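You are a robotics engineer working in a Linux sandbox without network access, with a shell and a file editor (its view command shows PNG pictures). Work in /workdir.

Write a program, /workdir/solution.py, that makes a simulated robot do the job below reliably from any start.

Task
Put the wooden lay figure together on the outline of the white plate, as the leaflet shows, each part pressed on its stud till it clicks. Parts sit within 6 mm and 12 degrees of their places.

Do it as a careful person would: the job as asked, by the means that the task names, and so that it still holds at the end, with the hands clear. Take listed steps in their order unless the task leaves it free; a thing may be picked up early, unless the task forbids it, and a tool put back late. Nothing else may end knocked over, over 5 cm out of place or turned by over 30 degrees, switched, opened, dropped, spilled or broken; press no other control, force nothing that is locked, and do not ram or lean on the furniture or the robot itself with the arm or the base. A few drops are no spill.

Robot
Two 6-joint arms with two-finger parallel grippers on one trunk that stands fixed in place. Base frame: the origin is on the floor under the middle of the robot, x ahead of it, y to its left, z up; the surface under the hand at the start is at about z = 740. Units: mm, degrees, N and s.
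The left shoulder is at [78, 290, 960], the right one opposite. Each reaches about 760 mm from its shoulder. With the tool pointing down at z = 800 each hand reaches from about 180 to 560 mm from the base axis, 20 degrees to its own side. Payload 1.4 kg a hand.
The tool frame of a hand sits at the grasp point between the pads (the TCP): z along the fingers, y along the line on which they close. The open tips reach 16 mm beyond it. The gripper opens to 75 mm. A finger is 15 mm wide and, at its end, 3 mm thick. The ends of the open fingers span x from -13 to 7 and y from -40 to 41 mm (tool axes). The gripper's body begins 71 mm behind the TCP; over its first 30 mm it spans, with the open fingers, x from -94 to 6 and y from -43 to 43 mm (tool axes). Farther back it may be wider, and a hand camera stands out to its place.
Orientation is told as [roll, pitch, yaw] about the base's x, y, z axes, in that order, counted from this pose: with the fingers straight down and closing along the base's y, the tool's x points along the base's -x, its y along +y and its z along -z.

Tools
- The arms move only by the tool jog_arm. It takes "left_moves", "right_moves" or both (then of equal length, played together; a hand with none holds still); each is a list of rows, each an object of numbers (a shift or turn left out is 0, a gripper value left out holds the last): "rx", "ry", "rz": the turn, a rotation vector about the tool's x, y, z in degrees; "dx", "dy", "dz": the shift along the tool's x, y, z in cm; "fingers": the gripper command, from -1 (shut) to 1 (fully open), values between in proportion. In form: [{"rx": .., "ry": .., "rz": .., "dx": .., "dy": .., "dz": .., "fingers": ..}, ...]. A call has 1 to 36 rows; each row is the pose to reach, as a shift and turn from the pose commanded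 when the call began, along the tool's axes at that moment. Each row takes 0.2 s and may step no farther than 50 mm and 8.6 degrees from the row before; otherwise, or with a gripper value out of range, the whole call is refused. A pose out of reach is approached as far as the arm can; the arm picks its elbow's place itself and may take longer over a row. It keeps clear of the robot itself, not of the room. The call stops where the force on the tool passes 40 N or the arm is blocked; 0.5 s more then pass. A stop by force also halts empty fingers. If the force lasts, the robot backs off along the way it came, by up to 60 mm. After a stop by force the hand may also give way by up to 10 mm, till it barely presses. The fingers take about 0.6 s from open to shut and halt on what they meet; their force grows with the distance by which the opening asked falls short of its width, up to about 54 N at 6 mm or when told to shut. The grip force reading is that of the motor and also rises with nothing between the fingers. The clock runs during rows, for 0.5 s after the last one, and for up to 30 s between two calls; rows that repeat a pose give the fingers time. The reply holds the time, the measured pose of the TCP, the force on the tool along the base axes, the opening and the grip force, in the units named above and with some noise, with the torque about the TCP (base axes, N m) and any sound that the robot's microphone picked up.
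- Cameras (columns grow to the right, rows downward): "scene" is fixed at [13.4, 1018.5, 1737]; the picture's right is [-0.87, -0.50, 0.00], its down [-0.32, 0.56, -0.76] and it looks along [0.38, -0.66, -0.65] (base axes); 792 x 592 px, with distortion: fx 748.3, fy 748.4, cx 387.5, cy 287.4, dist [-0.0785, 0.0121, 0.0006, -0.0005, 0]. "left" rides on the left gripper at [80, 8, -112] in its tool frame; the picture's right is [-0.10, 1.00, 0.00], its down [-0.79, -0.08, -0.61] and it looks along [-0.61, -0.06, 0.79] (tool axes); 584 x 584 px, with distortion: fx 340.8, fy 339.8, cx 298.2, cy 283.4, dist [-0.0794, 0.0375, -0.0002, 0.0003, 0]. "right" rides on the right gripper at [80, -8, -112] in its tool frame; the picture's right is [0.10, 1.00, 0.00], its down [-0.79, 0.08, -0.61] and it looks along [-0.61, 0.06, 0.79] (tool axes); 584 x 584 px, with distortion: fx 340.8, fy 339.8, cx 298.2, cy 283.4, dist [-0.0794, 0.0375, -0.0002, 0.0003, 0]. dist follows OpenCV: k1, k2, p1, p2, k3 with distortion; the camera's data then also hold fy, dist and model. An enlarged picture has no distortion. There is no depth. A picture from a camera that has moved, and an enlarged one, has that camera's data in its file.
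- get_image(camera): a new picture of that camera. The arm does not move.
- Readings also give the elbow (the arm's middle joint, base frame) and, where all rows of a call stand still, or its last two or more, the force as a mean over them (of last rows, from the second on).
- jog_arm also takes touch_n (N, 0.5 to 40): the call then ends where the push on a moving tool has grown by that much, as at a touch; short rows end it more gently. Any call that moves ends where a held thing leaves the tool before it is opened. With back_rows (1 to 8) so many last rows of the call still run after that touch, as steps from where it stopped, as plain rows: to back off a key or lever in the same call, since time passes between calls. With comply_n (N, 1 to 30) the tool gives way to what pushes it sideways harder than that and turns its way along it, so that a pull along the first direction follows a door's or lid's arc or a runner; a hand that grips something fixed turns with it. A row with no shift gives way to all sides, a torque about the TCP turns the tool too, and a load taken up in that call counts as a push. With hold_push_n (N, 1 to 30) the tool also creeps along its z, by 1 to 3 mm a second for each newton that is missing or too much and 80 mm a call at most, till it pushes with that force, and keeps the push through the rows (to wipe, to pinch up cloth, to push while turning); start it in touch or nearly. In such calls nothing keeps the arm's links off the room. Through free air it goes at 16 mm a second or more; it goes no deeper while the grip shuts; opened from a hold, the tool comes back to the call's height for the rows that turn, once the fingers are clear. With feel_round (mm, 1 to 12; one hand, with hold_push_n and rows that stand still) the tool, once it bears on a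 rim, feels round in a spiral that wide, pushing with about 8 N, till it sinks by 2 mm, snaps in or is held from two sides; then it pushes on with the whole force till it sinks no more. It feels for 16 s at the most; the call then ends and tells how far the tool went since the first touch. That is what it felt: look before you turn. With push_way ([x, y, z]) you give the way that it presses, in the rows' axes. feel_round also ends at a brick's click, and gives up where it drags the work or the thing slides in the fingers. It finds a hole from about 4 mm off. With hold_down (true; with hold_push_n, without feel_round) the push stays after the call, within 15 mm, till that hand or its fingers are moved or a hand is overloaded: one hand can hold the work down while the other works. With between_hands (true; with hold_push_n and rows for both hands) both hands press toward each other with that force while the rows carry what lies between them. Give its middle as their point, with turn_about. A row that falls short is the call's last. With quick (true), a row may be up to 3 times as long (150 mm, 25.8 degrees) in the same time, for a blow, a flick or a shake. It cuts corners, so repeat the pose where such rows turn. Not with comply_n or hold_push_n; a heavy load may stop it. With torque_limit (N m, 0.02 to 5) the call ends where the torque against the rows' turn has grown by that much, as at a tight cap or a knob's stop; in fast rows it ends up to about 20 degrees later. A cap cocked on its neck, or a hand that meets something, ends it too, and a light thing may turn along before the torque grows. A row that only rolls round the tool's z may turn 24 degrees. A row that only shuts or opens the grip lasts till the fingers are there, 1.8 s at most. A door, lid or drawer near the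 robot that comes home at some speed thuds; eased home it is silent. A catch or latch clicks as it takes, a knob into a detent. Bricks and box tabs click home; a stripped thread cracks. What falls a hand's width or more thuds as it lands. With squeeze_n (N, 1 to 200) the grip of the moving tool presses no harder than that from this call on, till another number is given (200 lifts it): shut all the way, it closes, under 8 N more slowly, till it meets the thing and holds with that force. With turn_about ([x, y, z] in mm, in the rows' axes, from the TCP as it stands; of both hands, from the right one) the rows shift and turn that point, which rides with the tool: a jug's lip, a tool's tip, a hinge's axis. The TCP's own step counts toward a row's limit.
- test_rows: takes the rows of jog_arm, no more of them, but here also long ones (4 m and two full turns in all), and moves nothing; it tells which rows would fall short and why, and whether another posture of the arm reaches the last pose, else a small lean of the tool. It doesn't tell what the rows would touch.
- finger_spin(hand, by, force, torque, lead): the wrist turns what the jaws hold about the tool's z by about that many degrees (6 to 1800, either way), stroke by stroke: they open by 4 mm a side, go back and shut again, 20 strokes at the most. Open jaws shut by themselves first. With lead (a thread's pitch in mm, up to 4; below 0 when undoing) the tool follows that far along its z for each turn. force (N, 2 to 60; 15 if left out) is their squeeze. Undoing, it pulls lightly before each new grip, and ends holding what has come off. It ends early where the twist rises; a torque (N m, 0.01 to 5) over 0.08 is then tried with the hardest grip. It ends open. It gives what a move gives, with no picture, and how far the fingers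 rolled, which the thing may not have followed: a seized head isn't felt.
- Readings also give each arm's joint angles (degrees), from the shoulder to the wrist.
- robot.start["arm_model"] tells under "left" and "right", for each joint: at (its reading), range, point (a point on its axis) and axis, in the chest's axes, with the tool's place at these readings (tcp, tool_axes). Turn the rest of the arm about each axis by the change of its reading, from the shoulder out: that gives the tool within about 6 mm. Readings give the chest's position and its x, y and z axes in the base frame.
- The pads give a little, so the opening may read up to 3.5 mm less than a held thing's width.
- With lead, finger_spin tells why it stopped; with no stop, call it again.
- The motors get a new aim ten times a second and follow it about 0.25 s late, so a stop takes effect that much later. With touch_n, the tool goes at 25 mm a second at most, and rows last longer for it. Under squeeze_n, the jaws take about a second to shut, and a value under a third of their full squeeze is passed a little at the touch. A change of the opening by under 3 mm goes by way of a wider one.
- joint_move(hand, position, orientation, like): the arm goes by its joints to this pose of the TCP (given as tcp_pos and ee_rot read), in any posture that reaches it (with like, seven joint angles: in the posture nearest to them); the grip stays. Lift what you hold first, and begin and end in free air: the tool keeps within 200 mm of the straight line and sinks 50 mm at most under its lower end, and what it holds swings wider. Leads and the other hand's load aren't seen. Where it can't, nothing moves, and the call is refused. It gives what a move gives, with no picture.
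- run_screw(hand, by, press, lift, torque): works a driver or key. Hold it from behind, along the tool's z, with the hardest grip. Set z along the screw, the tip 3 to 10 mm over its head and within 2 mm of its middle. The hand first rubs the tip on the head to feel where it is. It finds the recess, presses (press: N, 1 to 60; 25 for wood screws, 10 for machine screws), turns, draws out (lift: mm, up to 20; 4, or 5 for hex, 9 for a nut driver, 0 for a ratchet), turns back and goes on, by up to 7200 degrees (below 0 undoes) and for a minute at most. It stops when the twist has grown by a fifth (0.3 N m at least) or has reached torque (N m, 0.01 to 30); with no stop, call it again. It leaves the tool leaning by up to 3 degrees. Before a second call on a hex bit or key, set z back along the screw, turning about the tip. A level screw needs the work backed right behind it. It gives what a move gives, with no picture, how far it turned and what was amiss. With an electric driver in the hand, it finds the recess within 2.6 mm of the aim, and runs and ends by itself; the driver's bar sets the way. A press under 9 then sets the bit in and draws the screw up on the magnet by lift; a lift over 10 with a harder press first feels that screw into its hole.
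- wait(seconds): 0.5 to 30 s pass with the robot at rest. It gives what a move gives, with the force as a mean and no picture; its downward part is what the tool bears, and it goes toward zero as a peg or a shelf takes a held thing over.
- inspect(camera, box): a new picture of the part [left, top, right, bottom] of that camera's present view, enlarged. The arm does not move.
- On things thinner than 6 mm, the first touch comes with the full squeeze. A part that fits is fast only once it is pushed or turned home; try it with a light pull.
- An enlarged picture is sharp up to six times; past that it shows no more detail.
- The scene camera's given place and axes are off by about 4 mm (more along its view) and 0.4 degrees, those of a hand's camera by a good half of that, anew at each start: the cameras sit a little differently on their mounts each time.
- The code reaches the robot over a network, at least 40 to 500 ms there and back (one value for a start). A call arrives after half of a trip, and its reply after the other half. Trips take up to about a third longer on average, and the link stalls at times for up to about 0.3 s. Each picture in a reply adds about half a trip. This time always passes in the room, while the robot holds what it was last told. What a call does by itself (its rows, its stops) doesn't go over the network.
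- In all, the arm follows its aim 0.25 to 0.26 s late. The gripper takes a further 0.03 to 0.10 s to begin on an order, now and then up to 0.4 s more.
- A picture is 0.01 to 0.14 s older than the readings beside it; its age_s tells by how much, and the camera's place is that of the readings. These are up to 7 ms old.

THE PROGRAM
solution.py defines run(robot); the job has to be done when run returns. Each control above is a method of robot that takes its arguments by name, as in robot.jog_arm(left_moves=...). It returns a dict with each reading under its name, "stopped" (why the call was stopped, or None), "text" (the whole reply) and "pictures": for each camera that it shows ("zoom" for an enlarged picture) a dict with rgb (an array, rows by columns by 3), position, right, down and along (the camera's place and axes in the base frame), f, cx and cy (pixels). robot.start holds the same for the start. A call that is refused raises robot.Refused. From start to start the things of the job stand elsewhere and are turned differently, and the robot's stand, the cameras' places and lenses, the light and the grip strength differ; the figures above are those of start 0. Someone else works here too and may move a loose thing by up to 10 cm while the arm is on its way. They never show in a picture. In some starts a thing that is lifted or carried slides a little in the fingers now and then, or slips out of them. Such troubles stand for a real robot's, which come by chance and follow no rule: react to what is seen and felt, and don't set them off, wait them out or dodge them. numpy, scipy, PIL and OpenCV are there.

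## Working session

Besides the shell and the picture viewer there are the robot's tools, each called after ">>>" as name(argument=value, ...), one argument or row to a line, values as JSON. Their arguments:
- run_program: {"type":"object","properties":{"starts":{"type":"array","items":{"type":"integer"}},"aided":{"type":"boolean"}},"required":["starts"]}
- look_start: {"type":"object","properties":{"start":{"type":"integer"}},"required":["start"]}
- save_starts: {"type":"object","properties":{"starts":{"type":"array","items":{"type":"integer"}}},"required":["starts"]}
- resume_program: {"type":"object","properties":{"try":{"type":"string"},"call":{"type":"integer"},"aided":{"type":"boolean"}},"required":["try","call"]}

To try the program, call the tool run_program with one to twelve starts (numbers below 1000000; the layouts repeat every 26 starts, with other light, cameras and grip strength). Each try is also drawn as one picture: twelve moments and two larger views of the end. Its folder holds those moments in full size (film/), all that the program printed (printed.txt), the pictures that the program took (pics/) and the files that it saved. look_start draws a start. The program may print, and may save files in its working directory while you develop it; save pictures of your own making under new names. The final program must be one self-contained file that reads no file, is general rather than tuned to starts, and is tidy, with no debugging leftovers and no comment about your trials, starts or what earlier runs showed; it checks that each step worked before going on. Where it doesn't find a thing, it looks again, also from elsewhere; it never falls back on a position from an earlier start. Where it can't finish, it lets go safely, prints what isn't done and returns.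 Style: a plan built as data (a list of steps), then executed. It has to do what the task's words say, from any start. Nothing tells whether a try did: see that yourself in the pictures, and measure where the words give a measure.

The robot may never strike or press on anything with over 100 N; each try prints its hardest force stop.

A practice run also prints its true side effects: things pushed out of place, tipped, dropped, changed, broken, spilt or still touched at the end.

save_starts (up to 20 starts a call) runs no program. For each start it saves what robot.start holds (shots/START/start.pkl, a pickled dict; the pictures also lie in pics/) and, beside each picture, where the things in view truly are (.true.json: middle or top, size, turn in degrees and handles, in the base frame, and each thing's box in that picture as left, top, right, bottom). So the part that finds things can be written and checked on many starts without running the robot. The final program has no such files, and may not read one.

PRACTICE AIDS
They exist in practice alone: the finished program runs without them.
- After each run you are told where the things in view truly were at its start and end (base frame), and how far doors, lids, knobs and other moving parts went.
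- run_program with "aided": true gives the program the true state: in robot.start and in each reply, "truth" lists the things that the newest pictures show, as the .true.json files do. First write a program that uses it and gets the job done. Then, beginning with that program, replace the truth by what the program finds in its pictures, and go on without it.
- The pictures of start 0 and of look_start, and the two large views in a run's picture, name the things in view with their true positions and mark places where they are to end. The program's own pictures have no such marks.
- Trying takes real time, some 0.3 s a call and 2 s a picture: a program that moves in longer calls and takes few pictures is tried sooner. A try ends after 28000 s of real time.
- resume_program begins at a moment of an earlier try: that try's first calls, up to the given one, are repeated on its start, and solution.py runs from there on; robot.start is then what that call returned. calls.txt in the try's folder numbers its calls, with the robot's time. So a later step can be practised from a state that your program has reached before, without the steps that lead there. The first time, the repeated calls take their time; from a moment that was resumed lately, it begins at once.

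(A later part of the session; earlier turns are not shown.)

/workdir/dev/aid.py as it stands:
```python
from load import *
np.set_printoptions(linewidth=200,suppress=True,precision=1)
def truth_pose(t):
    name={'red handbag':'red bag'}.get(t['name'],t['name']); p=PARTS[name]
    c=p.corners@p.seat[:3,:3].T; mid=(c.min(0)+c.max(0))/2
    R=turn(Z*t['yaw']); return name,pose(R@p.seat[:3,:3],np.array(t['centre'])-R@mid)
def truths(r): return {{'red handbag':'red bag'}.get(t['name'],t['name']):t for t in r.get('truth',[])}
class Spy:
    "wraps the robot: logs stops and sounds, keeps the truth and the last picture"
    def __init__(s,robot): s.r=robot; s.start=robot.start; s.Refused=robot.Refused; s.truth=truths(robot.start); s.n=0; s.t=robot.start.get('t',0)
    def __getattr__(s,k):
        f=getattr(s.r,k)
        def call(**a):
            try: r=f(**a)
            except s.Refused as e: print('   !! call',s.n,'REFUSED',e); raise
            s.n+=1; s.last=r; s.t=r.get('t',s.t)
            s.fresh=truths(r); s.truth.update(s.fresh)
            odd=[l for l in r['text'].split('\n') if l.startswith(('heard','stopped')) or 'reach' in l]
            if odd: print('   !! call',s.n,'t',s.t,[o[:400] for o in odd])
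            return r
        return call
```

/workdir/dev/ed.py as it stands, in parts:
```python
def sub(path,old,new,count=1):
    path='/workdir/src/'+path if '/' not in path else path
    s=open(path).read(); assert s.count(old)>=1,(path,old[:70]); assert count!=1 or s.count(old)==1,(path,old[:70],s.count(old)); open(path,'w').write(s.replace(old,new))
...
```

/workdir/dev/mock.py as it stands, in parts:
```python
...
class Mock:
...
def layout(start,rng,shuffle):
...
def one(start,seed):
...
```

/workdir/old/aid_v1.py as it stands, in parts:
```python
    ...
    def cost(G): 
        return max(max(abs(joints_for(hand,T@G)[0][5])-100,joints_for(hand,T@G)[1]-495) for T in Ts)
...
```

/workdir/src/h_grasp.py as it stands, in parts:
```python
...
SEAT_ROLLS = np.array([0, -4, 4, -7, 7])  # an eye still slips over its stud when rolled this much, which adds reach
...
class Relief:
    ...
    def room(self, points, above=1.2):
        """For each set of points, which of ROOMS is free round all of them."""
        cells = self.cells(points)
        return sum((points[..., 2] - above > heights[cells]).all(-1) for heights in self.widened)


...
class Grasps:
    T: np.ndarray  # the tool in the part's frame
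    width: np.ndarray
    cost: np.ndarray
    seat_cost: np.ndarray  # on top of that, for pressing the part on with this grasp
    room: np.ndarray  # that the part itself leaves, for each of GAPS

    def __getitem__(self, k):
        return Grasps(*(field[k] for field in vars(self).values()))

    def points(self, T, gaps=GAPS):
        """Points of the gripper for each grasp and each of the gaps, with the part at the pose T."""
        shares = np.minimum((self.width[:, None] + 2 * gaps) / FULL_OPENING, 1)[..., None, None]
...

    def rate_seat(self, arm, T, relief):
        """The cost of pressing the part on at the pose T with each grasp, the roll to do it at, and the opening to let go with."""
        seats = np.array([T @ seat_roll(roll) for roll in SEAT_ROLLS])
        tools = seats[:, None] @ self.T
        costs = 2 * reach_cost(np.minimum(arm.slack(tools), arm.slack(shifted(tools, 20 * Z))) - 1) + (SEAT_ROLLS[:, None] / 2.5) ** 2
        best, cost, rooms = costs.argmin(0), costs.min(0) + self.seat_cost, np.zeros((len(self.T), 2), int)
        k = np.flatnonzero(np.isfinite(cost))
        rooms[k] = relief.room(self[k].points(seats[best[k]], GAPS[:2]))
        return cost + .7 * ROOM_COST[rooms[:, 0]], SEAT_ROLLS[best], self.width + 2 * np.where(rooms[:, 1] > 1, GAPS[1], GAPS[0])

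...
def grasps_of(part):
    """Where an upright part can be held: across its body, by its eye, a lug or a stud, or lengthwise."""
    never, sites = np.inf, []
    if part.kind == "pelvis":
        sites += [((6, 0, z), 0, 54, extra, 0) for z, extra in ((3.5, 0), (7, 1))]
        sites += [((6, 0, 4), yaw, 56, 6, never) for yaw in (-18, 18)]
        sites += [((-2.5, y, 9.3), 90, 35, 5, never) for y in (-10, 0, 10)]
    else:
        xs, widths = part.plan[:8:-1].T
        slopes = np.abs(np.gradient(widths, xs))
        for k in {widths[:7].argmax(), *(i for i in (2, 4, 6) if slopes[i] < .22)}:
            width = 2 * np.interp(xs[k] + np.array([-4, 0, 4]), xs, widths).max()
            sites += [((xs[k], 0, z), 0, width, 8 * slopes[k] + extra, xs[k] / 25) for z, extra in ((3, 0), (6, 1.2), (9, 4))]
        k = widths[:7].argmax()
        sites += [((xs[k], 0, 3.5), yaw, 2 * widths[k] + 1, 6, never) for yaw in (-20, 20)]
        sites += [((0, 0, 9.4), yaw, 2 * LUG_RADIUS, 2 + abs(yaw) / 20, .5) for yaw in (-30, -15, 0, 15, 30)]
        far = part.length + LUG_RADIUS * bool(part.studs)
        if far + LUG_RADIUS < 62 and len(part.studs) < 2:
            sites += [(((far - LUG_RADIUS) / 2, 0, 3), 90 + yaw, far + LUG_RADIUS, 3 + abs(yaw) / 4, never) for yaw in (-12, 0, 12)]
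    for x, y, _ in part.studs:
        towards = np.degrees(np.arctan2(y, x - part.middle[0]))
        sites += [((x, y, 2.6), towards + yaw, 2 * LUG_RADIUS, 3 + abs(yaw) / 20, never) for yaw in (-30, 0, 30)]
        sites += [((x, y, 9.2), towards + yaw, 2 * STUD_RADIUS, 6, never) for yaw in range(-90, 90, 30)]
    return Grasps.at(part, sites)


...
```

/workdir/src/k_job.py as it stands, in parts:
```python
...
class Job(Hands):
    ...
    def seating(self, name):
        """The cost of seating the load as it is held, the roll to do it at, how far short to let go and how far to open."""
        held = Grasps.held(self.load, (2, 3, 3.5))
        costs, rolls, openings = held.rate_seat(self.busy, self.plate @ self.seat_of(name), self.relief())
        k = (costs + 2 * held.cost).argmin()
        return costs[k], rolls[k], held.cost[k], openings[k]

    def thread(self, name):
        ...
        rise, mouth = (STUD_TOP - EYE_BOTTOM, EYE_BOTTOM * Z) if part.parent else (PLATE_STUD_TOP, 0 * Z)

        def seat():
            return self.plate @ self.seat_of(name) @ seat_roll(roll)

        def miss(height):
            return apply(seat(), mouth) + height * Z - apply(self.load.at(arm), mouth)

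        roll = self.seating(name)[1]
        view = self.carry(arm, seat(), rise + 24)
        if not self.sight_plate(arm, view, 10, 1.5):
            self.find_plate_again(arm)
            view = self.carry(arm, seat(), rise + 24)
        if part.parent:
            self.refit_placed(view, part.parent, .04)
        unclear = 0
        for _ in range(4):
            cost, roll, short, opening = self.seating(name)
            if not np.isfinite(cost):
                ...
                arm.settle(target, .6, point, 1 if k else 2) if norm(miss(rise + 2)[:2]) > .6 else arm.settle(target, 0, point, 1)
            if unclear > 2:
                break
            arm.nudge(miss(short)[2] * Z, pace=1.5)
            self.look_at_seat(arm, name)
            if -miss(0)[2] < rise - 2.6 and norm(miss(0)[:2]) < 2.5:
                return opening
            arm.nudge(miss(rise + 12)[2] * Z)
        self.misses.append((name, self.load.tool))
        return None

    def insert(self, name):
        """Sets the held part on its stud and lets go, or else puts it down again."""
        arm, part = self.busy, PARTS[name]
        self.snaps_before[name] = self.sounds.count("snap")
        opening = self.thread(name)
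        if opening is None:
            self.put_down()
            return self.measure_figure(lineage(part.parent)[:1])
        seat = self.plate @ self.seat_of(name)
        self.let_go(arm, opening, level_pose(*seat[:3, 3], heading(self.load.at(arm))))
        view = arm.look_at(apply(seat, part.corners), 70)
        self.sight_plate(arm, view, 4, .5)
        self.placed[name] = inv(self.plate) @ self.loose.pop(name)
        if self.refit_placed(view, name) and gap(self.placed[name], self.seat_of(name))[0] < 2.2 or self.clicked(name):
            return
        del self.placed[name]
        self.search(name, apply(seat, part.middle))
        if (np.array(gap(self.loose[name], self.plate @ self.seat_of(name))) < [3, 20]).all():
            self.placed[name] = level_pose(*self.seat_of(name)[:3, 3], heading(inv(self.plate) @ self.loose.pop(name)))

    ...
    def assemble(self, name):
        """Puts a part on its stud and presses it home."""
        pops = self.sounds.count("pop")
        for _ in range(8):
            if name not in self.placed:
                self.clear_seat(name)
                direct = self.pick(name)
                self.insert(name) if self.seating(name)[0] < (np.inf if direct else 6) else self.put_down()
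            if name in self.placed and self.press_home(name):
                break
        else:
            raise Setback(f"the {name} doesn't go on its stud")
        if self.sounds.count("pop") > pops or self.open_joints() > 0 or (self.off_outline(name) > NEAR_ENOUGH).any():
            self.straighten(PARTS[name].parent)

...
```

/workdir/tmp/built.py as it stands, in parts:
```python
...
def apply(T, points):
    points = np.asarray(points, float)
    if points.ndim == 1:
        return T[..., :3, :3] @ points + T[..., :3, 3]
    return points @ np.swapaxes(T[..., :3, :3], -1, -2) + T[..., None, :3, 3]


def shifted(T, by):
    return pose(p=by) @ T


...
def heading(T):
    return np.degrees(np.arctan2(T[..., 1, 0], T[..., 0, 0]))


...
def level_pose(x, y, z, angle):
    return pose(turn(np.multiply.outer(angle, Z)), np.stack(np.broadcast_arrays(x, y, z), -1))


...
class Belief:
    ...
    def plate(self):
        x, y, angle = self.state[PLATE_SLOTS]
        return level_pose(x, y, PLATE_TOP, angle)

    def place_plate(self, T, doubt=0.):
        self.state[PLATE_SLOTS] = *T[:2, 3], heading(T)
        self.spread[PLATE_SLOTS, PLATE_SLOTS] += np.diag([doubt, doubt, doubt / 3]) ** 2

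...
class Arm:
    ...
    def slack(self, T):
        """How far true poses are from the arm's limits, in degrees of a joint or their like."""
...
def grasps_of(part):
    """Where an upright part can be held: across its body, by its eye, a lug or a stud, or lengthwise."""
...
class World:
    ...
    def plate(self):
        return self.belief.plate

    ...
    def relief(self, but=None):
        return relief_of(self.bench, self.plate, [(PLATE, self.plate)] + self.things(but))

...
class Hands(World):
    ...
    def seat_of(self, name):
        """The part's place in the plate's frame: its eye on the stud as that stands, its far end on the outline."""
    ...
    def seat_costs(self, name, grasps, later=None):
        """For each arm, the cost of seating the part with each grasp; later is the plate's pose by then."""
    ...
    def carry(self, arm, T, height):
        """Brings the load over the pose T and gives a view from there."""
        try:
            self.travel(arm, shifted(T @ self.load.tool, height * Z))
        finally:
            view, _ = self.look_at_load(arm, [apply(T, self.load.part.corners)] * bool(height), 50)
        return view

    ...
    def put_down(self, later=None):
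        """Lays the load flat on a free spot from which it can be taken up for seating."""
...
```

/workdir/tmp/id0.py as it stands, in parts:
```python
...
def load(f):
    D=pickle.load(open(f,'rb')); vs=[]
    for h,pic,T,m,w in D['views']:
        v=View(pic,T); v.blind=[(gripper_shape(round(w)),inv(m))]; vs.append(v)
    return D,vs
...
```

```bash
cd /workdir; cat src/e_motion.py src/c_arm.py
```

```text
# ------------------------------------------------------------------------------------------ moving the arms

WORK_POINT = np.array([480., 0, 800])
TABLE_TOP, BOARD_TOP, PLATE_TOP = 740.0, 749.0, 758.0

# How far an arm's readings may be off: joint offsets, sag under weight, the mounting of the base and of the
# camera, and the play in the joints.
FAULT_SPREAD = np.array([1.2, 1, 1.2, 3, 1.2, 1.5] + [.2] * 6 + [1, 1, 1, 8, 8, 6] + [.3, .3, .3, 1.5, 1.5, 1.5] + [.1] * 6)
FAULT_SLOTS, PLATE_SLOTS = {"left": slice(0, 30), "right": slice(30, 60)}, slice(60, 63)

FINEST = 4.5  # pixels to the mm that a picture is enlarged to at most
RUN_UP = [(0, 8), (5, 10), (5, 10), (2.5, 7), (0, 5), (0, 3.5), (0, 2), (0, 1), (0, .4), (0, 0)]  # aside and up, row by row


def steps(start, end, pace):
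    """Poses up to the end that lie one row apart."""
    distance, angle = gap(start, end)
    n = int(max(distance / pace, angle / 8)) + 1
    return [blend(start, end, (i + 1) / n) for i in range(n)]


def level_pose(x, y, z, angle):
    return pose(turn(np.multiply.outer(angle, Z)), np.stack(np.broadcast_arrays(x, y, z), -1))


def joint_axes(hand, q):
    """A point on each joint's axis, and the axis."""
    s = SIDE[hand]
    R = turn(-s * q[0] * Z)
    points, axes = [np.array([60., 300 * s, 960])], [-s * Z]
    p = points[0] + 20 * R[:, 0]
    for angle, length in ((q[1], UPPER_ARM), (q[2] - ELBOW_OFFSET, FOREARM), (q[3] + ELBOW_OFFSET, WRIST_LINK)):
        points.append(p), axes.append(R[:, 1])
        R = R @ turn(angle * Y)
        p = p + length * R[:, 2]
    return np.array(points + [p, p]), np.array(axes + [-s * R[:, 0], -s * R @ turn(-s * (q[4] - 90) * X)[:, 2]])


def twists(points, axes, at):
    """Turn and shift of the point at, for one degree about each axis."""
    return np.c_[axes, np.radians(np.cross(axes, at - points))].T


def twisted(T, twist):
    return pose(turn(twist[:3]) @ T[:3, :3], T[:3, 3] + twist[3:])


def twist_between(A, B):
    return np.r_[turn_of(B[:3, :3] @ A[:3, :3].T), B[:3, 3] - A[:3, 3]]


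class Belief:
    """A Kalman filter for the faults of both arms' readings and for where the plate lies."""

    def __init__(self):
        self.state, self.spread = np.zeros(63), np.diag(np.r_[FAULT_SPREAD, FAULT_SPREAD, 0, 0, 0] ** 2)
        self.state[[9, 10, 39, 40]] = .55  # the elbow and the wrist sag

    @property
    def plate(self):
        x, y, angle = self.state[PLATE_SLOTS]
        return level_pose(x, y, PLATE_TOP, angle)

    def place_plate(self, T, doubt=0.):
        self.state[PLATE_SLOTS] = *T[:2, 3], heading(T)
        self.spread[PLATE_SLOTS, PLATE_SLOTS] += np.diag([doubt, doubt, doubt / 3]) ** 2

    def learn(self, H, miss, noise):
        gain = self.spread @ H.T @ inv(H @ self.spread @ H.T + noise)
        self.state += gain @ miss
        self.spread = self.spread - gain @ H @ self.spread
        self.spread = (self.spread + self.spread.T) / 2


class Arm:
    """One arm, moved in true poses as far as its fault is known."""

    def __init__(self, robot, hand, belief, sounds):
        self.robot, self.hand, self.belief, self.sounds, self.slots = robot, hand, belief, sounds, FAULT_SLOTS[hand]
        usual = pose(DOWN, WORK_POINT + [0, 150 * SIDE[hand], 0])
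        self.usual = twists(*joint_axes(hand, joints_for(hand, usual)[0]), usual[:3, 3])
        self.usual[:3] = 0
        self.joints = np.zeros(6)
        self.take(robot.start)
        self.aim = self.read  # the pose last commanded, which the arm trails
        picture = robot.start["pictures"][hand]
        self.mount = self.camera = inv(self.read) @ camera_pose(picture)  # as it is given, and as it is found
        self.lens = picture["f"], np.array([picture["cx"], picture["cy"]]), picture["rgb"].shape[1]

    def effects(self, read):
        """How each entry of the fault turns and shifts the tool."""
        points, axes = joint_axes(self.hand, joints_for(self.hand, read)[0])
        tcp = read[:3, 3]
        joints = twists(points, axes, tcp)
        load = (np.cross(tcp - 110 * read[:3, 2] - points, -Z) * axes).sum(1) / 100
        base = np.c_[twists(WORK_POINT, np.eye(3), tcp), np.eye(6)[:, 3:]]
        return np.c_[joints - self.usual, joints * load, base, np.kron(np.eye(2), read[:3, :3]), joints]

    @property
    def tool(self):
        return twisted(self.read, self.effects(self.read) @ self.belief.state[self.slots])

    def reading_for(self, true):
        read = true
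        for _ in range(3):
            read = twisted(true, -self.effects(read) @ self.belief.state[self.slots])
        return read

    def slack(self, T):
        """How far true poses are from the arm's limits, in degrees of a joint or their like."""
        fault = self.belief.state[self.slots]
        base = shifted(turned_about(WORK_POINT, turn(fault[12:15])), fault[15:18] - self.usual[3:] @ fault[:6])
        T = inv(base) @ T
        q, stretch = joints_for(self.hand, T)
        joints = np.minimum(q - fault[:6] - JOINT_RANGE[:, 0], JOINT_RANGE[:, 1] - q + fault[:6]).min(-1)
        return np.min([joints, .7 * (FULL_STRETCH - stretch), .5 * off_trunk(self.hand, T)], axis=0)

    def sight_plate(self, fit):
        """Learns from the plate's pose as it shows from the tool's believed pose; the fit's pivot is the TCP."""
        tool, plate = self.tool, self.belief.plate
        H = np.zeros((6, 63))
        H[:, self.slots] = self.effects(self.read)
        H[:, PLATE_SLOTS] = -np.c_[np.eye(6)[:, 3:5], twists(plate[:3, 3], Z[None], tool[:3, 3])]
        noise = 9 * fit.spread + np.diag([.01, .01, .01, .03, .03, .03]) ** 2
        self.belief.learn(H, twist_between(tool, plate @ inv(fit.T) @ tool), noise)

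    def take(self, reply):
        self.reply, self.read, self.width = reply, read_tool(reply, self.hand), reply[self.hand + "_width"]
        self.force = np.array(reply[self.hand + "_wrist_force"])
        self.listen(reply)
        joints, belief = joints_for(self.hand, self.read)[0], self.belief
        kept, renewed = np.ones(63), np.zeros(63)
        kept[self.slots][24:] = np.exp(-np.abs(joints - self.joints) / 1.5)
        renewed[self.slots] = FAULT_SPREAD ** 2 * (1 - kept[self.slots] ** 2)
        belief.state *= kept
        belief.spread = belief.spread * np.outer(kept, kept) + np.diag(renewed)
        self.joints = joints
        return reply

    def listen(self, reply):
        for line in reply["text"].splitlines():
            if line.startswith("heard"):
                self.sounds += re.findall(r"snap|pop|thud", line)

    def command(self, aims, fingers=()):
        """One call of jog_arm through commanded poses; fingers holds an opening or None for each."""
        rows = [dict(zip(("rx", "ry", "rz", "dx", "dy", "dz"), np.r_[turn_of(step[:3, :3]), step[:3, 3] / 10].round(4).tolist()))
                for step in inv(self.aim) @ np.array(aims)]
        for row, opening in zip(rows, fingers):
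            if opening is not None:
                row["fingers"] = float(np.clip(opening / FULL_OPENING * 2 - 1, -1, 1))
        reply = self.take(self.robot.jog_arm(**{self.hand + "_moves": rows}))
        self.aim = self.read if reply["stopped"] else aims[-1]
        return reply

    def jog(self, path, opening=None, after=0):
        """Runs through read poses that lie one row apart, the fingers moving after so many; tells whether it came through.

        Where the arm falls short, its command is taken back to where it has got to.
        """
        aims = drawn_in(self.hand, self.aim @ inv(self.read) @ np.array(path))
        fingers = [None] * after + [opening] * len(path)
        for first in range(0, len(path), 36):
            reply, last = self.command(aims[first:first + 36], fingers[first:]), path[first:first + 36][-1]
            if reply["stopped"]:
                return False
            if "out of reach" in reply["text"] and (gap(last, self.read)[0] > 12 or gap(last, self.read)[1] > 6):
                self.command(self.aim @ inv(last) @ np.array(steps(last, self.read, 40)[:36]))
                return False
        return True

    def line(self, *targets, pace=35., **options):
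        """Moves straight through true poses, at most pace mm to a row."""
        path = [self.read]
        for target in targets:
            path += steps(path[-1], self.reading_for(target), pace)
        return self.jog(path[1:], **options)

    def nudge(self, by, pace=20.):
        return self.jog(steps(self.read, shifted(self.read, by), pace))

    def settle(self, target, within, point=(0, 0, 0), tries=4):
        """Comes down on a pose in free air till a point of the tool is close enough to its place there.

        Every try ends with the same slow run-up, so that the joints' friction leaves the same error each time.
        """
        aside = SIDE[self.hand] * unit(np.cross(self.read[:3, 3] - [60, 300 * SIDE[self.hand], 0], Z))
        for left in range(tries, -1, -1):
            miss, skew = apply(target, point) - apply(self.tool, point), turn_of(target[:3, :3] @ self.tool[:3, :3].T)
            if norm(miss[:2]) < within and abs(miss[2]) < max(1.5 * within, 1.2) and norm(skew) < 1.3:
                return True
            goal = turned_about(apply(self.read, point), turn(.8 * skew * (norm(skew) > .8))) @ self.read
            run_up = [shifted(goal, miss * (.9 if norm(miss) > 2 else .7) + out * aside + up * Z) for out, up in RUN_UP]
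            if not left or not self.jog(steps(self.read, run_up[0], 30) + run_up[1:]):
                return False

    def grip(self, opening):
        return self.jog([self.read] * 2, opening)

    def swing(self, start, end):
        """True poses from start to end with all joints turning evenly."""
        a, b = joints_for(self.hand, start)[0], joints_for(self.hand, end)[0]
        fine = [tool_for(self.hand, a + (b - a) * i / 12) for i in range(13)]
        n = int(12 * (np.array([gap(*pair) for pair in zip(fine, fine[1:])]) / [42, 7.4]).max()) + 1
        return [tool_for(self.hand, a + (b - a) * i / n) for i in range(1, n)] + [end]

    def viewpoint(self, target, distance, facing=None, row=125):
        """A pose in reach from which the target shows above the fingers, as steeply as may be."""
        f, centre, _ = self.lens
        ray = self.camera[:3, :3] @ unit([0, (row - centre[1]) / f, 1])
        bearing = np.degrees(np.arctan2(target[1] - 300 * SIDE[self.hand], target[0] - 60))
        facing = bearing if facing is None else facing
        yaw, lean = (a.ravel() for a in np.meshgrid(facing + np.arange(-60, 61, 10), np.arange(-10, 61, 5)))
        R = turn(np.outer(yaw, Z)) @ turn(np.outer(-lean, Y)) @ DOWN
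        poses = pose(R, target - R @ (distance * ray + self.camera[:3, 3]))
        low = apply(poses, gripper_points(FULL_OPENING))[..., 2].min(-1) < PLATE_TOP + 45
        cost = np.abs(lean + 5) + .5 * np.abs(yaw - facing) + 5 * (14 - self.slack(poses)).clip(0) + 999 * low
        return poses[cost.argmin()]

    def look(self, box=None):
        box = (0, 0, self.lens[2], self.lens[2]) if box is None else box
        reply = self.robot.inspect(camera=self.hand, box=[int(b) for b in box])
        self.listen(reply)
        picture = reply["pictures"]["zoom"]
        self.read = camera_pose(picture) @ inv(self.mount)
        view = View(picture, self.tool @ self.camera)
        view.blind = [(gripper_shape(round(self.width)), inv(self.camera))]
        return view

    def look_at(self, points, margin=12):
        """An enlarged picture that takes in the points."""
        f, centre, size = self.lens
        local = apply(inv(self.tool @ self.camera), points)
        rays = local[:, :2] / np.maximum(local[:, 2:], 20)
        pixels = rays * (1 - .06 * (rays ** 2).sum(1, keepdims=True).clip(0, 2)) * f + centre
        least = max(size / 12, size / 2 * f / max(local[:, 2].mean(), 100) / FINEST)
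        half = np.clip(np.ptp(pixels, axis=0).max() / 2 + margin, least, size / 2)
        middle = np.clip((pixels.min(0) + pixels.max(0)) / 2, half, size - half)
        return self.look([*(middle - half), *(middle + half)])

    def find_fingers(self):
        """Corrects the camera's place on the gripper by where the fingertips show."""
        size, tips = self.lens[2], finger_tips(self.width)
        view = self.look(np.array([.24, .22, .78, .76]) * size)
        view.T, view.blind = self.mount, []
        starts = [pose(p=depth * unit(FINGER_TIP * Z - self.mount[:3, 3])) for depth in (0, -4, 4)]
        fits = [view.fit([(tips, HERE)], T, (.2, .2, .2, 3, 3, 3), (20, 16, 12, 8, 6, 4, 3, 2, 2), prior=HERE) for T in starts]
        fit = max(fits, key=lambda f: f.share)
        if fit.share > .65:
            self.camera = inv(fit.T) @ self.mount
        return fit.share > .65
# ------------------------------------------------------------------------------------- the arms and grippers

SIDE = {"left": 1, "right": -1}
DOWN = np.diag([-1., 1, -1])  # the tool's axes at roll, pitch and yaw 0
UPPER_ARM, FOREARM, ELBOW_OFFSET, WRIST_LINK, HAND_LENGTH, HAND_OFFSET = 264.04, 252.21, 13.76, 74.05, 166.28, 44.0
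JOINT_RANGE = np.array([[-148, 68], [-88, 118], [2, 175], [-88, 88], [2, 178], [-118, 118]])  # the first ends at the trunk
FULL_STRETCH = 512.5  # from shoulder to wrist, with the elbow still safely bent
FULL_OPENING, FINGER_TIP = 75.0, 16.0


def joints_for(hand, T):
    """Joint angles and the stretch from shoulder to wrist for tool poses."""
    s, x, z = SIDE[hand], T[..., :3, 0], T[..., :3, 2]
    wrist = T[..., :3, 3] - HAND_LENGTH * z - HAND_OFFSET * x - [60, 300 * s, 960]
    bearing = np.arctan2(wrist[..., 1], wrist[..., 0])
    out = np.stack([np.cos(bearing), np.sin(bearing), 0 * bearing], -1)
    pitch = np.arctan2((z * out).sum(-1), z[..., 2]) % (2 * np.pi)
    r = np.hypot(wrist[..., 0], wrist[..., 1]) - 20 - WRIST_LINK * np.sin(pitch)
    h = wrist[..., 2] - WRIST_LINK * np.cos(pitch)
    stretch = np.hypot(r, h)
    bend = np.arccos(np.clip((stretch ** 2 - UPPER_ARM ** 2 - FOREARM ** 2) / (2 * UPPER_ARM * FOREARM), -1, 1))
    lift = np.arctan2(r, h) - np.arctan2(FOREARM * np.sin(bend), UPPER_ARM + FOREARM * np.cos(bend))
    swing = np.arcsin(np.clip((z * np.cross(Z, out)).sum(-1), -1, 1))
    x0 = np.cos(pitch)[..., None] * out - np.sin(pitch)[..., None] * Z
    roll = np.arctan2((x * np.cross(z, x0)).sum(-1), (x * x0).sum(-1))
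    q = np.degrees(np.stack([-s * bearing, lift, bend, pitch - lift - bend, s * swing, -s * roll], -1))
    return q + [0, 0, ELBOW_OFFSET, -ELBOW_OFFSET, 90, 0], stretch


def tool_for(hand, q):
    s = SIDE[hand]
    R = turn(-s * q[0] * Z)
    p = np.array([60, 300 * s, 960]) + 20 * R[:, 0]
    for angle, length in ((q[1], UPPER_ARM), (q[2] - ELBOW_OFFSET, FOREARM), (q[3] + ELBOW_OFFSET, WRIST_LINK)):
        R = R @ turn(angle * Y)
        p = p + length * R[:, 2]
    R = R @ turn(-s * (q[4] - 90) * X) @ turn(-s * q[5] * Z)
    return pose(R, p + HAND_LENGTH * R[:, 2] + HAND_OFFSET * R[:, 0])


def drawn_in(hand, T):
    """Tool poses, moved towards the shoulder where they would overstretch the arm."""
    q, stretch = joints_for(hand, T)
    return shifted(T, -(stretch - FULL_STRETCH).clip(0)[:, None] * (turn(np.outer(-SIDE[hand] * q[:, 0], Z)) @ X))


def off_trunk(hand, T):
    """How far the camera and the wrist keep from the robot's own trunk and shoulder, for tool poses."""
    camera, wrist = apply(T, [92, 0, -120]), apply(T, [-41, 0, -60])
    return np.min([(camera[..., ::2] - [172, 877]).max(-1), (wrist[..., ::2] - [229, 916]).max(-1),
                   norm(camera[..., :2] - [60, 300 * SIDE[hand]], axis=-1) - 61], axis=0)


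def read_tool(reading, hand):
    R = Rotation.from_euler("xyz", reading[hand + "_ee_rot"], degrees=True).as_matrix() @ DOWN
    return pose(R, reading[hand + "_tcp_pos"])


# A finger in sections: z, x from and to, and the inner and outer face counted from the pad.
FINGER = np.array([[16, -4, 6.5, 0, 2.8], [-12, -31, 6.5, .3, 7.5], [-36, -56, 6.5, .8, 16.5], [-54, -94, 6.5, 1, 23.5],
                   [-72, -96, 6.5, 1, 25]])


def finger_piece(opening, side, sections):
    return np.array([[x, side * (opening / 2 + y), z] for z, x0, x1, y0, y1 in sections for x in (x0, x1) for y in (y0, y1)])


@lru_cache(maxsize=None)
def gripper_shape(opening):
    fingers = [finger_piece(opening, side, sections) for side in (-1, 1) for sections in (FINGER[:2], FINGER[1:])]
    return Shape([prism([(-96, -46), (-96, 46), (8, -46), (8, 46)], -101, -66)] + fingers)


def finger_tips(opening):
    """The ends of the fingers, with only their outline against the background to go by."""
    tips = Shape([finger_piece(opening, side, FINGER[:2]) for side in (-1, 1)])
    free = tips.edge[:, 2] > FINGER[1, 0] + .5
    tips.edge, tips.owner, tips.sharp = tips.edge[free], tips.owner[free], np.zeros(free.sum(), bool)
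    return tips


@lru_cache(maxsize=None)
def gripper_points(opening):
    """Points along the edges of the fingers, and with some room to spare round the gripper's body and camera."""
    z = np.r_[16:-12:-2.5, -12:-70:-5]
    x0, x1, y0, y1 = (np.interp(-z, -FINGER[:, 0], FINGER[:, i]) for i in (1, 2, 3, 4))
    spare = np.interp(-z, [0, 60], [0, 4])
    edges = [np.c_[x, side * (opening / 2 + y), z] for side in (-1, 1) for x in (x0 - spare, x1 + spare) for y in (y0, y1 + spare)]
    tips = [[1.2, side * (opening / 2 + y), FINGER_TIP] for side in (-1, 1) for y in FINGER[0, 3:]]
    body = along(np.array([[-100, -49, -64], [10, -49, -64], [10, 49, -64], [-100, 49, -64.]]), 10)[0]
    camera = [[x, y, z] for x in (62, 100) for y in (-30, -10, 10, 30) for z in (-92, -135)]
    wrist = [[x, y, z] for x in (-50, 90) for y in (-48, 0, 48) for z in (-135, -200)]
    return np.vstack(edges + [tips, body, camera, wrist])


def outside_gripper(points, opening):
    """How far the nearest of each set of points keeps from the gripper, its camera and its wrist."""
    rear = Solid(prism([(-100, -49), (-100, 49), (105, -49), (105, 49)], -200, -88))
    return np.min([solid.depth(points).min(-1) for solid in [rear, *gripper_shape(opening).solids]], axis=0)
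```

```bash
cd /workdir; cat > tmp/t1.py <<'E'
import sys; sys.path.insert(0,'/workdir/dev')
import mock
from mock import *
def after(cls,name,fn):
    f=getattr(cls,name)
    def g(s,*a,**k):
        r=f(s,*a,**k); fn(s,r,*a,**k); return r
    setattr(cls,name,g)
N=[0]
def a_plan(s,r,name,later=None):
    if name=='dark forearm' or 'forearm' in name:
        arm,g,o,d=r; N[0]+=1
        if N[0]<8: print('plan',name,arm.hand,s.loose[name][:3,3].round(),'%.0f'%heading(s.loose[name]),'cost',g.cost,g.seat_cost,d, 'plate',s.plate[:3,3].round())
        if N[0]==3:
            gr=grasps_of(PARTS[name]); c=s.seat_costs(name,gr); print([np.sort(x+gr.cost)[:5] for x in c], (s.plate@s.seat_of(name))[:3,3])
after(Job,'pick_plan',a_plan)
after(Job,'seating',lambda s,r,name: 'forearm' in name and N[0]<8 and print('  seating',r))
after(Job,'put_down_plan',lambda s,r,name,*a,**k: 'forearm' in name and N[0]<8 and print('  spot',r[0],None if r[1] is None else (r[1][:3,3].round(),heading(r[1]))))
mock.one(3,1)
E
python tmp/t1.py 2>&1 | tail -40
```

```text
plan dark forearm right [444. -51. 748.] -129 cost 0.4444444444444444 inf False plate [679.  45. 758.]
  spot 33.15310915705121 (array([456., 506., 740.]), np.float64(89.99999999999999))
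  spot 28.200454884486078 (array([457., 350., 749.]), np.float64(-90.00000000000001))
plan dark forearm left [456. 506. 740.] 90 cost 1.1741369911597992 1.3903073579478389 True plate [499.  45. 758.]
  seating (np.float64(inf), np.int64(0), np.float64(2.0), np.float64(21.347269410036514))
  spot 28.418031747807238 (array([534., 355., 749.]), np.float64(22.5))
  spot 28.31156599559719 (array([533., 397., 749.]), np.float64(22.5))
plan dark forearm left [534. 355. 749.] 22 cost 1.1741369911597992 1.3903073579478389 True plate [499.  45. 758.]
[array([27.1, 27.6, 29. ,  inf,  inf]), array([19.9, 21.9, 22.6, 23.5, 24.8])] [579.  109.3 758. ]
  seating (np.float64(inf), np.int64(0), np.float64(2.0), np.float64(21.347269410036514))
  spot 28.418031747807238 (array([534., 355., 749.]), np.float64(22.5))
  spot 28.31156599559719 (array([533., 397., 749.]), np.float64(22.5))
plan dark forearm left [534. 355. 749.] 22 cost 1.1741369911597992 1.3903073579478389 True plate [499.  45. 758.]
  seating (np.float64(inf), np.int64(0), np.float64(2.0), np.float64(21.347269410036514))
  spot 28.418031747807238 (array([534., 355., 749.]), np.float64(22.5))
  spot 28.31156599559719 (array([533., 397., 749.]), np.float64(22.5))
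plan dark forearm left [534. 355. 749.] 22 cost 1.1741369911597992 1.3903073579478389 True plate [499.  45. 758.]
  seating (np.float64(inf), np.int64(0), np.float64(2.0), np.float64(21.347269410036514))
  spot 28.418031747807238 (array([534., 355., 749.]), np.float64(22.5))
  spot 28.31156599559719 (array([533., 397., 749.]), np.float64(22.5))
plan dark forearm left [534. 355. 749.] 22 cost 1.1741369911597992 1.3903073579478389 True plate [499.  45. 758.]
  seating (np.float64(inf), np.int64(0), np.float64(2.0), np.float64(21.347269410036514))
  spot 28.418031747807238 (array([534., 355., 749.]), np.float64(22.5))
  spot 28.31156599559719 (array([533., 397., 749.]), np.float64(22.5))
plan dark forearm left [534. 355. 749.] 22 cost 1.1741369911597992 1.3903073579478389 True plate [499.  45. 758.]
  seating (np.float64(inf), np.int64(0), np.float64(2.0), np.float64(21.347269410036514))
  spot 28.418031747807238 (array([534., 355., 749.]), np.float64(22.5))
  spot 28.31156599559719 (array([533., 397., 749.]), np.float64(22.5))
3 1 calls 1095 cpu 101 mem 244 downs 45 ['handover dark forearm', 'search pale shin [766. 380.]>[705. 345.]', "SETBACK the dark forearm doesn't go on its stud", "SETBACK the dark forearm doesn't go on its stud", "SETBACK the dark forearm doesn't go on its stud", "SETBACK the dark forearm doesn't go on its stud", "GAVE UP assemble ['dark forearm'] the dark forearm doesn't go on its stud"] []
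```

```bash
cd /workdir; cat > tmp/t2.py <<'E'
import sys; sys.path.insert(0,'/workdir/dev')
import mock
from mock import *
P=pickle.load(open('/workdir/tmp/plates.pkl','rb'))
print({k:v[:2,3].round().tolist() for k,v in (P.items() if isinstance(P,dict) else enumerate(P))})
print(PLATE_CORNERS)
for n,p in PARTS.items(): print(n,p.seat[:2,3].round(),round(heading(p.seat)),round(p.length))
robot=Mock(); job=robot.job=Job(robot); job.belief.state[:]=0
plate,job.bench,job.loose=layout(3,np.random.default_rng(1),False); job.belief.place_plate(plate); print(job.bench.low,job.bench.high,job.bench.edge)
for x in (462,480,499):
  for y in (-120,-60,0,45,100,160):
    later=level_pose(x,y,758,-90)
    out=[]
    for n in PARTS:
        g=grasps_of(PARTS[n]); c=job.seat_costs(n,g,later); out.append([min(99,(a+g.cost).min()) for a in c])
    out=np.array(out); print(x,y,' '.join('%2.0f/%2.0f'%tuple(o) for o in out),' worst %.0f'%out.min(1).max())
E
python tmp/t2.py 2>&1 | tail -60
```

```text
{0: [578.0, 95.0], 1: [530.0, -93.0], 2: [521.0, -6.0], 3: [679.0, 45.0], 4: [564.0, -99.0], 5: [630.0, 95.0], 6: [625.0, -102.0], 7: [534.0, -11.0], 8: [527.0, -3.0], 9: [578.0, 44.0], 10: [579.0, -43.0], 11: [575.0, -8.0], 12: [532.0, -1.0]}
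[[-226.   -95.6]
 [ 243.8  -95.6]
 [ 243.8   99. ]
 [-226.    99. ]]
wooden pelvis [0. 0.] 0 25
wooden waist [-30.   0.] 177 36
wooden chest [-66.   2.] 179 64
wooden neck [-130.    3.] -176 30
wooden head [-160.    1.] -176 47
dark thigh [25. 18.] 18 82
pale thigh [ 25. -18.] -9 82
dark shin [103.  44.] -7 82
pale shin [106. -31.] -3 82
dark foot [184.  34.] 16 40
pale foot [188. -36.] -21 40
dark upper arm [-112.   41.] 39 62
pale upper arm [-112.  -36.] -36 62
dark forearm [-64.  80.] -19 54
pale forearm [-62. -72.] 4 54
dark hand [-13.  62.] 16 37
pale hand [ -8. -68.] 0 42
red bag [ 34. -68.] 0 39
[-442. -236.] [458. 104.] -278.0
462 -120  8/ 0  4/ 1  7/ 4  1/ 2  1/ 4 15/ 1 14/ 1 99/ 1 28/ 1 99/ 1 99/ 1  5/ 7  1/ 1 99/ 2  2/ 1 21/ 1  3/ 1  7/ 3  worst 5
462 -60  4/ 0  1/ 1  4/ 5  1/ 5  1/ 9  9/ 1  6/ 1 18/ 1 13/ 1 99/ 1 99/ 1  2/16  1/ 1 30/ 5  1/ 1  9/ 3  1/ 1  3/ 3  worst 5
462 0  1/ 0  1/ 2  4/ 8  1/13  1/15  5/ 1  2/ 1 13/ 1  6/ 1 99/ 1 13/ 1  1/99  1/ 2 10/ 6  1/ 1  5/ 8  1/ 1  3/ 3  worst 6
462 45  0/ 1  1/ 4  4/11  1/99  1/32  2/ 2  1/ 1  8/ 1  3/ 1 18/ 1  8/ 1  1/99  1/ 3  4/11  1/ 2  3/12  1/ 1  3/ 3  worst 4
462 100  0/ 4  1/11  4/18  1/99  1/99  1/ 5  1/ 2  6/ 2  1/ 1  9/ 1  5/ 1  1/99  1/ 8  1/20  1/ 5  2/17  1/ 2  3/ 3  worst 4
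462 160  0/12  1/22  4/35  1/99  1/99  1/15  1/ 4  2/ 4  1/ 1  5/ 1  1/ 1  1/99  1/19  1/99  1/10  1/99  1/ 5  3/ 3  worst 4
480 -120 12/ 0  7/ 1  7/ 4  2/ 5  2/ 6 19/ 1 20/ 1 99/ 1 25/ 1 99/ 1 99/ 1  5/10  1/ 1 99/ 3  2/ 1 26/ 3  5/ 1  8/ 3  worst 5
480 -60  4/ 0  1/ 1  5/ 5  1/ 8  1/11 10/ 1  9/ 1 38/ 1 16/ 1 99/ 1 99/ 1  2/19  1/ 1 99/ 5  1/ 1 12/ 8  2/ 1  3/ 3  worst 8
480 0  1/ 1  1/ 4  4/ 8  1/20  1/17  5/ 1  4/ 1 14/ 1  8/ 1 99/ 1 16/ 1  2/99  1/ 2 23/ 9  1/ 1  7/12  1/ 1  3/ 3  worst 9
480 45  0/ 4  1/ 7  4/13  1/99  1/99  3/ 4  2/ 1 12/ 2  5/ 1 27/ 1 12/ 1  1/99  1/ 5 10/14  1/ 2  5/14  1/ 1  3/ 3  worst 10
480 100  0/ 8  1/14  4/20  1/99  1/99  2/12  1/ 2  8/ 3  2/ 1 11/ 1  7/ 1  1/99  1/10  4/25  1/ 5  2/24  1/ 2  3/ 3  worst 4
480 160  0/17  1/29  4/99  1/99  1/99  1/22  1/ 5  3/ 6  1/ 2  6/ 4  2/ 1  1/99  1/18  1/99  1/12  2/99  1/ 5  3/ 3  worst 4
499 -120 17/ 0 10/ 1  9/ 5  2/ 5  2/ 9 32/ 1 18/ 1 99/ 1 34/ 1 99/ 1 99/ 1  6/14  3/ 1 99/ 5  2/ 1 29/ 8  5/ 1  9/ 3  worst 8
499 -60  8/ 0  4/ 1  7/ 8  1/12  1/13 13/ 1 12/ 1 99/ 1 18/ 1 99/ 1 99/ 1  5/24  1/ 2 99/ 9  1/ 1 20/ 9  2/ 1  6/ 3  worst 9
499 0  4/ 1  1/ 5  4/11  1/37  1/26  8/ 4  5/ 1 18/ 2 11/ 1 99/ 1 20/ 1  2/99  1/ 2 99/13  1/ 1 10/13  1/ 1  3/ 3  worst 13
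499 45  1/ 4  1/10  4/17  1/99  1/99  5/11  2/ 2 13/ 3  6/ 1 99/ 1 13/ 1  2/99  1/ 5 28/20  1/ 2  7/18  1/ 1  3/ 3  worst 20
499 100  0/12  1/17  4/27  1/99  1/99  2/20  1/ 3  8/ 5  2/ 1 17/ 4  8/ 1  2/99  1/10  9/41  1/ 6  5/99  1/ 2  3/ 3  worst 9
499 160  0/21  1/46  4/99  1/99  1/99  2/29  1/ 6  5/ 9  1/ 2  9/ 8  2/ 1  1/99  1/18  4/99  1/16  3/99  1/ 7  3/ 6  worst 8
```

```bash
cd /workdir; cat dev/ed.py; sed -n 1,140p src/b_kit.py | cut -c1-170 | grep -v '^\s*[-0-9(\[]' | head -120
```

```text
def sub(path,old,new,count=1):
    path='/workdir/src/'+path if '/' not in path else path
    s=open(path).read(); assert s.count(old)>=1,(path,old[:70]); assert count!=1 or s.count(old)==1,(path,old[:70],s.count(old)); open(path,'w').write(s.replace(old,new))
def between(path,a,b,new):
    path='/workdir/src/'+path if '/' not in path else path
    s=open(path).read(); assert s.count(a)==1,(path,a,s.count(a)); i=s.index(a); j=s.index(b,i+1) if b else len(s); open(path,'w').write(s[:i]+new+s[j:])
# ------------------------------------------------------------------------------------------------- the kit

LUG_RADIUS, LUG_TOP, EYE_BOTTOM, EYE_TOP, HOLE_RADIUS = 8.0, 7.5, 7.7, 15.5, 3.25
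STUD_RADIUS, STUD_TOP, PLATE_STUD_TOP, BODY_START = 2.95, 15.0, 17.0, 9.5
PLATE_CORNERS = np.array([[-226, -95.6], [243.8, -95.6], [243.8, 99], [-226, 99]])
PELVIS_PLAN = np.array([[-20, 17], [-20, -17], [6, -27], [15, -24], [15, 24], [6, 27]])

# Bodies: half widths at nine even stations; height at the start, the highest point and the end; the share of
# the height up to which the sides stand upright.
BODIES = {
    "waist": ([11, 12, 12.7, 13, 13, 13, 12.7, 12, 11], (17.6, 19, 17.6), .48),
    "chest": ([14, 17.1, 20, 22.8, 25, 26.3, 26.9, 26.7, 26], (18, 22, 20), .5),
    "neck": ([7.4, 7.2, 7.05, 7, 7, 7, 7.05, 7.2, 7.4], (17, 17, 17), .47),
    "head": ([7, 10.5, 12.9, 14.3, 14.9, 14.7, 13.9, 11.4, 7.2], (18, 22, 18), .44),
    "thigh": ([9.5, 11.1, 11.9, 11.8, 11.5, 10.8, 10, 9.1, 8], (18, 20, 16.8), .51),
    "shin": ([8.1, 9.4, 10, 9.8, 9.5, 8.8, 8, 7.2, 6.45], (16.7, 18, 15.6), .52),
    "foot": ([7, 7.85, 8.45, 8.8, 8.95, 8.7, 7.9, 6.4, 4.1], (15.2, 16, 14), .58),
    "upper arm": ([8, 8.8, 9.3, 9.45, 9.35, 9.1, 8.75, 8.15, 7.5], (16.7, 18, 16.2), .52),
    "forearm": ([7.05, 7.85, 8.35, 8.45, 8.15, 7.65, 7.2, 6.6, 6], (15.8, 17, 14.9), .59),
    "hand": ([6, 7, 7.75, 8, 8, 8, 7.75, 7, 6], (14, 16, 14), .59),
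    "bag": ([12, 12.95, 13.9, 14.75, 15.6, 16.3, 16.9, 17.5, 18], (14.8, 16, 16), .65),
}

# The leaflet, step by step: the part, what it is pressed onto, where its eye and its far end lie on the outline
# (origin at the plate's stud, x towards the feet), and where its own studs stand.
LEAFLET = [
]

RIM, CREASE, LINE, BORDER = range(4)  # kinds of contour: against the background, within a part, printed, the plate's edge


def ring(centre, radius, z, n=28):
    a = np.arange(n) * 2 * np.pi / n
    return np.c_[centre[0] + radius * np.cos(a), centre[1] + radius * np.sin(a), np.full(n, z)]


def prism(plan, z0, z1):
    return np.array([[*p[:2], z] for p in plan for z in (z0, z1)], float)


def bar(a, b, z0, z1):
    side = 5 * np.cross(Z, unit([*(b - a)[:2], 0]))[:2]
    return prism([a[:2] + side, a[:2] - side, b[:2] + side, b[:2] - side], z0, z1)


def stud(at, bottom, top):
    return np.vstack([ring(at, STUD_RADIUS, bottom, 12), ring(at, STUD_RADIUS, top - 2.5, 12), ring(at, 1.45, top, 12)])


def along(polygon, step):
    """Evenly spaced points and tangents round a closed polygon."""
    points, tangents = [], []
    for a, b in zip(polygon, np.roll(polygon, -1, 0)):
        n = max(1, round(norm(b - a) / step))
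        points.append(a + np.outer((np.arange(n) + .5) / n, b - a))
        tangents.append(np.tile(unit(b - a), (n, 1)))
    return np.vstack(points), np.vstack(tangents)


class Solid:
    """A convex piece."""

    def __init__(self, points):
        self.hull = ConvexHull(points)
        self.points = self.hull.points[self.hull.vertices]
        self.planes = np.unique(self.hull.equations.round(3), axis=0)
        self.centre = (self.points.min(0) + self.points.max(0)) / 2
        self.radius = norm(self.points - self.centre, axis=1).max()

    def depth(self, points):
        """How far outside the points lie (below 0: inside)."""
        return (points @ self.planes[:, :3].T + self.planes[:, 3]).max(-1)

    def crossed(self, points, eye, grow):
        """Which lines of sight meet the piece: in front of their point, and anywhere."""
        front, anywhere = np.zeros((2, len(points)), bool)
        rays = eye - points
        off = norm(np.cross(self.centre - points, rays), axis=1) / norm(rays, axis=1)
        k = np.flatnonzero(off < self.radius + grow + .1)
        if len(k):
            start = points[k] @ self.planes[:, :3].T + self.planes[:, 3]
            rate = rays[k] @ self.planes[:, :3].T + 1e-9
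            t = (grow - start) / rate
            enter, leave = np.where(rate < 0, t, -9).max(1), np.where(rate > 0, t, 9).min(1)
            anywhere[k] = enter < leave
            front[k] = anywhere[k] & (leave > 0) & (enter < 1) | (start.max(1) < .1)
        return front, anywhere

    def skin(self, density=3):
        """Points strewn over the surface, so many to the square mm."""
        a, b, c = np.moveaxis(self.hull.points[self.hull.simplices], 1, 0)
        k = np.repeat(np.arange(len(a)), np.ceil(density * norm(np.cross(b - a, c - a), axis=1) / 2).astype(int))
        weights = np.random.default_rng(0).dirichlet([1, 1, 1], len(k)).T[..., None]
        return np.vstack([self.points, weights[0] * a[k] + weights[1] * b[k] + weights[2] * c[k]])

    def edges(self, step):
        """Rows of point, tangent, the normals of the two faces and length along the piece's edges."""
        hull, rows = self.hull, []
        normals = hull.equations[:, :3]
        for face, (corners, neighbours) in enumerate(zip(hull.simplices, hull.neighbors)):
            for k, other in enumerate(neighbours):
                if other > face and normals[face] @ normals[other] < .99999:
                    a, b = hull.points[corners[k - 1]], hull.points[corners[k - 2]]
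                    length = norm(b - a)
                    n = max(1, round(length / step))
                    rest = [*((b - a) / length), *normals[face], *normals[other], length / n]
                    rows += [[*(a + (i + .5) / n * (b - a)), *rest] for i in range(n)]
        return np.array(rows)


@dataclass
class Contour:
    points: np.ndarray
    normals: np.ndarray  # across both the edge and the line of sight, outwards
    kinds: np.ndarray
    lengths: np.ndarray

    def __getitem__(self, k):
        return Contour(self.points[k], self.normals[k], self.kinds[k], self.lengths[k])
```

```bash
cd /workdir; python - <<'E'
import sys; sys.path.insert(0,'dev')
from ed import *
sub('h_grasp.py',"2 + abs(yaw) / 20, .5) for yaw in (-30, -15, 0, 15, 30)]","2 + abs(yaw) / 20, .5) for yaw in range(-45, 46, 15)]")
E
sed -i 's/for x in (462,480,499)/for x in (499,)/' tmp/t2.py; cat >> tmp/t2.py <<'E'
g=grasps_of(PARTS['dark forearm']); later=level_pose(499,45,758,-90); c=job.seat_costs('dark forearm',g,later)
for a in (0,1):
    for k in np.argsort(c[a]+g.cost)[:6]: print(a,round(c[a][k]+g.cost[k],1),apply(g.T[k],[1.2,0,16]).round(),'yaw',round(np.degrees(np.arctan2(g.T[k][1,1],g.T[k][0,1]))),'lean %.0f'%np.degrees(np.arcsin(-g.T[k][2,0])),g.room[k],g.seat_cost[k].round(1))
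E
python tmp/t2.py 2>&1 | tail -18
```

```text
499 -120 17/ 0 10/ 1  9/ 5  2/ 5  2/ 9 32/ 1 18/ 1 99/ 1 34/ 1 99/ 1 99/ 1  6/14  3/ 1 99/ 5  2/ 1 29/ 8  5/ 1  9/ 3  worst 8
499 -60  8/ 0  4/ 1  7/ 8  1/12  1/13 13/ 1 12/ 1 99/ 1 18/ 1 99/ 1 34/ 1  5/24  1/ 2 99/ 9  1/ 1 20/ 9  2/ 1  6/ 3  worst 9
499 0  4/ 1  1/ 5  4/11  1/37  1/26  8/ 4  5/ 1 18/ 2 11/ 1 99/ 1 20/ 1  2/99  1/ 2 99/13  1/ 1 10/13  1/ 1  3/ 3  worst 13
499 45  1/ 4  1/10  4/17  1/99  1/99  5/11  2/ 2 13/ 3  6/ 1 99/ 1 13/ 1  2/99  1/ 5 28/20  1/ 2  7/18  1/ 1  3/ 3  worst 20
499 100  0/12  1/17  4/27  1/99  1/99  2/20  1/ 3  8/ 5  2/ 1 17/ 4  8/ 1  2/99  1/10  9/41  1/ 6  5/99  1/ 2  3/ 3  worst 9
499 160  0/21  1/46  4/99  1/99  1/99  2/29  1/ 6  5/ 9  1/ 2  9/ 8  2/ 1  1/99  1/18  4/99  1/16  3/99  1/ 7  3/ 6  worst 8
0 27.8 [37.  0.  5.] yaw 90 lean 20 [1 3 4] 1.7
0 inf [46.  0. 12.] yaw 90 lean -30 [0 0 3] inf
0 inf [49.  0. 11.] yaw 90 lean -20 [0 1 3] inf
0 inf [51.  0. 10.] yaw 90 lean -10 [0 0 3] inf
0 inf [52.  0.  9.] yaw 90 lean -0 [1 1 3] inf
0 inf [54.  0. 10.] yaw 90 lean 10 [1 2 4] inf
1 19.7 [23.  0. 10.] yaw -90 lean 45 [2 3 4] 12.2
1 21.4 [32.  0. 13.] yaw -90 lean 45 [2 3 4] 12.5
1 22.3 [23.  0. 13.] yaw -90 lean 45 [2 3 4] 12.2
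1 23.0 [19.  0. 13.] yaw -90 lean 45 [2 3 4] 12.0
1 24.4 [19.  0. 10.] yaw -90 lean 45 [2 3 4] 12.0
1 24.4 [33.  0.  6.] yaw -90 lean 38 [1 3 4] 8.0
```

```bash
cd /workdir; python - <<'E'
import sys; sys.path.insert(0,'dev')
from ed import *
sub('h_grasp.py',"for yaw in range(-45, 46, 15)]","for yaw in (-30, -15, 0, 15, 30)]")
sub('h_grasp.py','''    def rate_seat(self, arm, T, relief):
        """The cost of pressing the part on at the pose T with each grasp, the roll to do it at, and the opening to let go with."""''','''    def rate_seat(self, arm, T, relief, spare=2.):
        """The cost of seating the part at the pose T with each grasp, the roll to do it at, and the opening to let go with."""''')
sub('h_grasp.py',"arm.slack(shifted(tools, 20 * Z))) - 1) + (SEAT_ROLLS[:, None] / 2.5) ** 2","arm.slack(shifted(tools, 20 * Z))) - spare)\n        costs += (SEAT_ROLLS[:, None] / 2.5) ** 2")
sub('h_grasp.py',"# on top of that, for pressing the part on with this grasp","# on top of that, for seating the part with this grasp")
sub('k_job.py',"held.rate_seat(self.busy, self.plate @ self.seat_of(name), self.relief())","held.rate_seat(self.busy, self.plate @ self.seat_of(name), self.relief(), .5)")
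sub('k_job.py','''                self.insert(name) if self.seating(name)[0] < (np.inf if direct else 6) else self.put_down()
''','''                self.insert(name) if direct or self.seating(name)[0] < 6 else self.put_down()
''')
sub('k_job.py','''        roll = self.seating(name)[1]
        view = self.carry(arm, seat(), rise + 24)
''','''        cost, roll = self.seating(name)[:2]
        if not np.isfinite(cost):
            return None
        view = self.carry(arm, seat(), rise + 24)
''')
sub('k_job.py','''        self.misses.append((name, self.load.tool))
        return None

''','''        return None

''')
sub('k_job.py','''        if opening is None:
            self.put_down()
''','''        if opening is None:
            self.misses.append((name, self.load.tool))
            self.put_down()
''')
E
(python dev/mock.py 3:1 3:0 5:2 & python dev/mock.py 3:2 6:1 5:0; wait) 2>&1 | cut -c1-600
```

```text
3 2 calls 853 cpu 47 mem 241 downs 15 ['search pale thigh [766. 380.]>[696. 380.]', 'search pale thigh [696. 380.]>[635. 415.]'] []
3 1 calls 899 cpu 50 mem 259 downs 16 ['handover dark forearm', 'search pale shin [766. 380.]>[705. 345.]'] []
6 1 calls 830 cpu 36 mem 247 downs 12 ['turn dark foot -14.0'] []
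3 0 calls 798 cpu 35 mem 263 downs 12 ['turn dark hand -14.0'] []
5 2 calls 792 cpu 28 mem 263 downs 12 ['handover pale shin', 'handover pale hand'] []
5 0 calls 808 cpu 32 mem 264 downs 13 ['turn pale hand -14.0'] []
```

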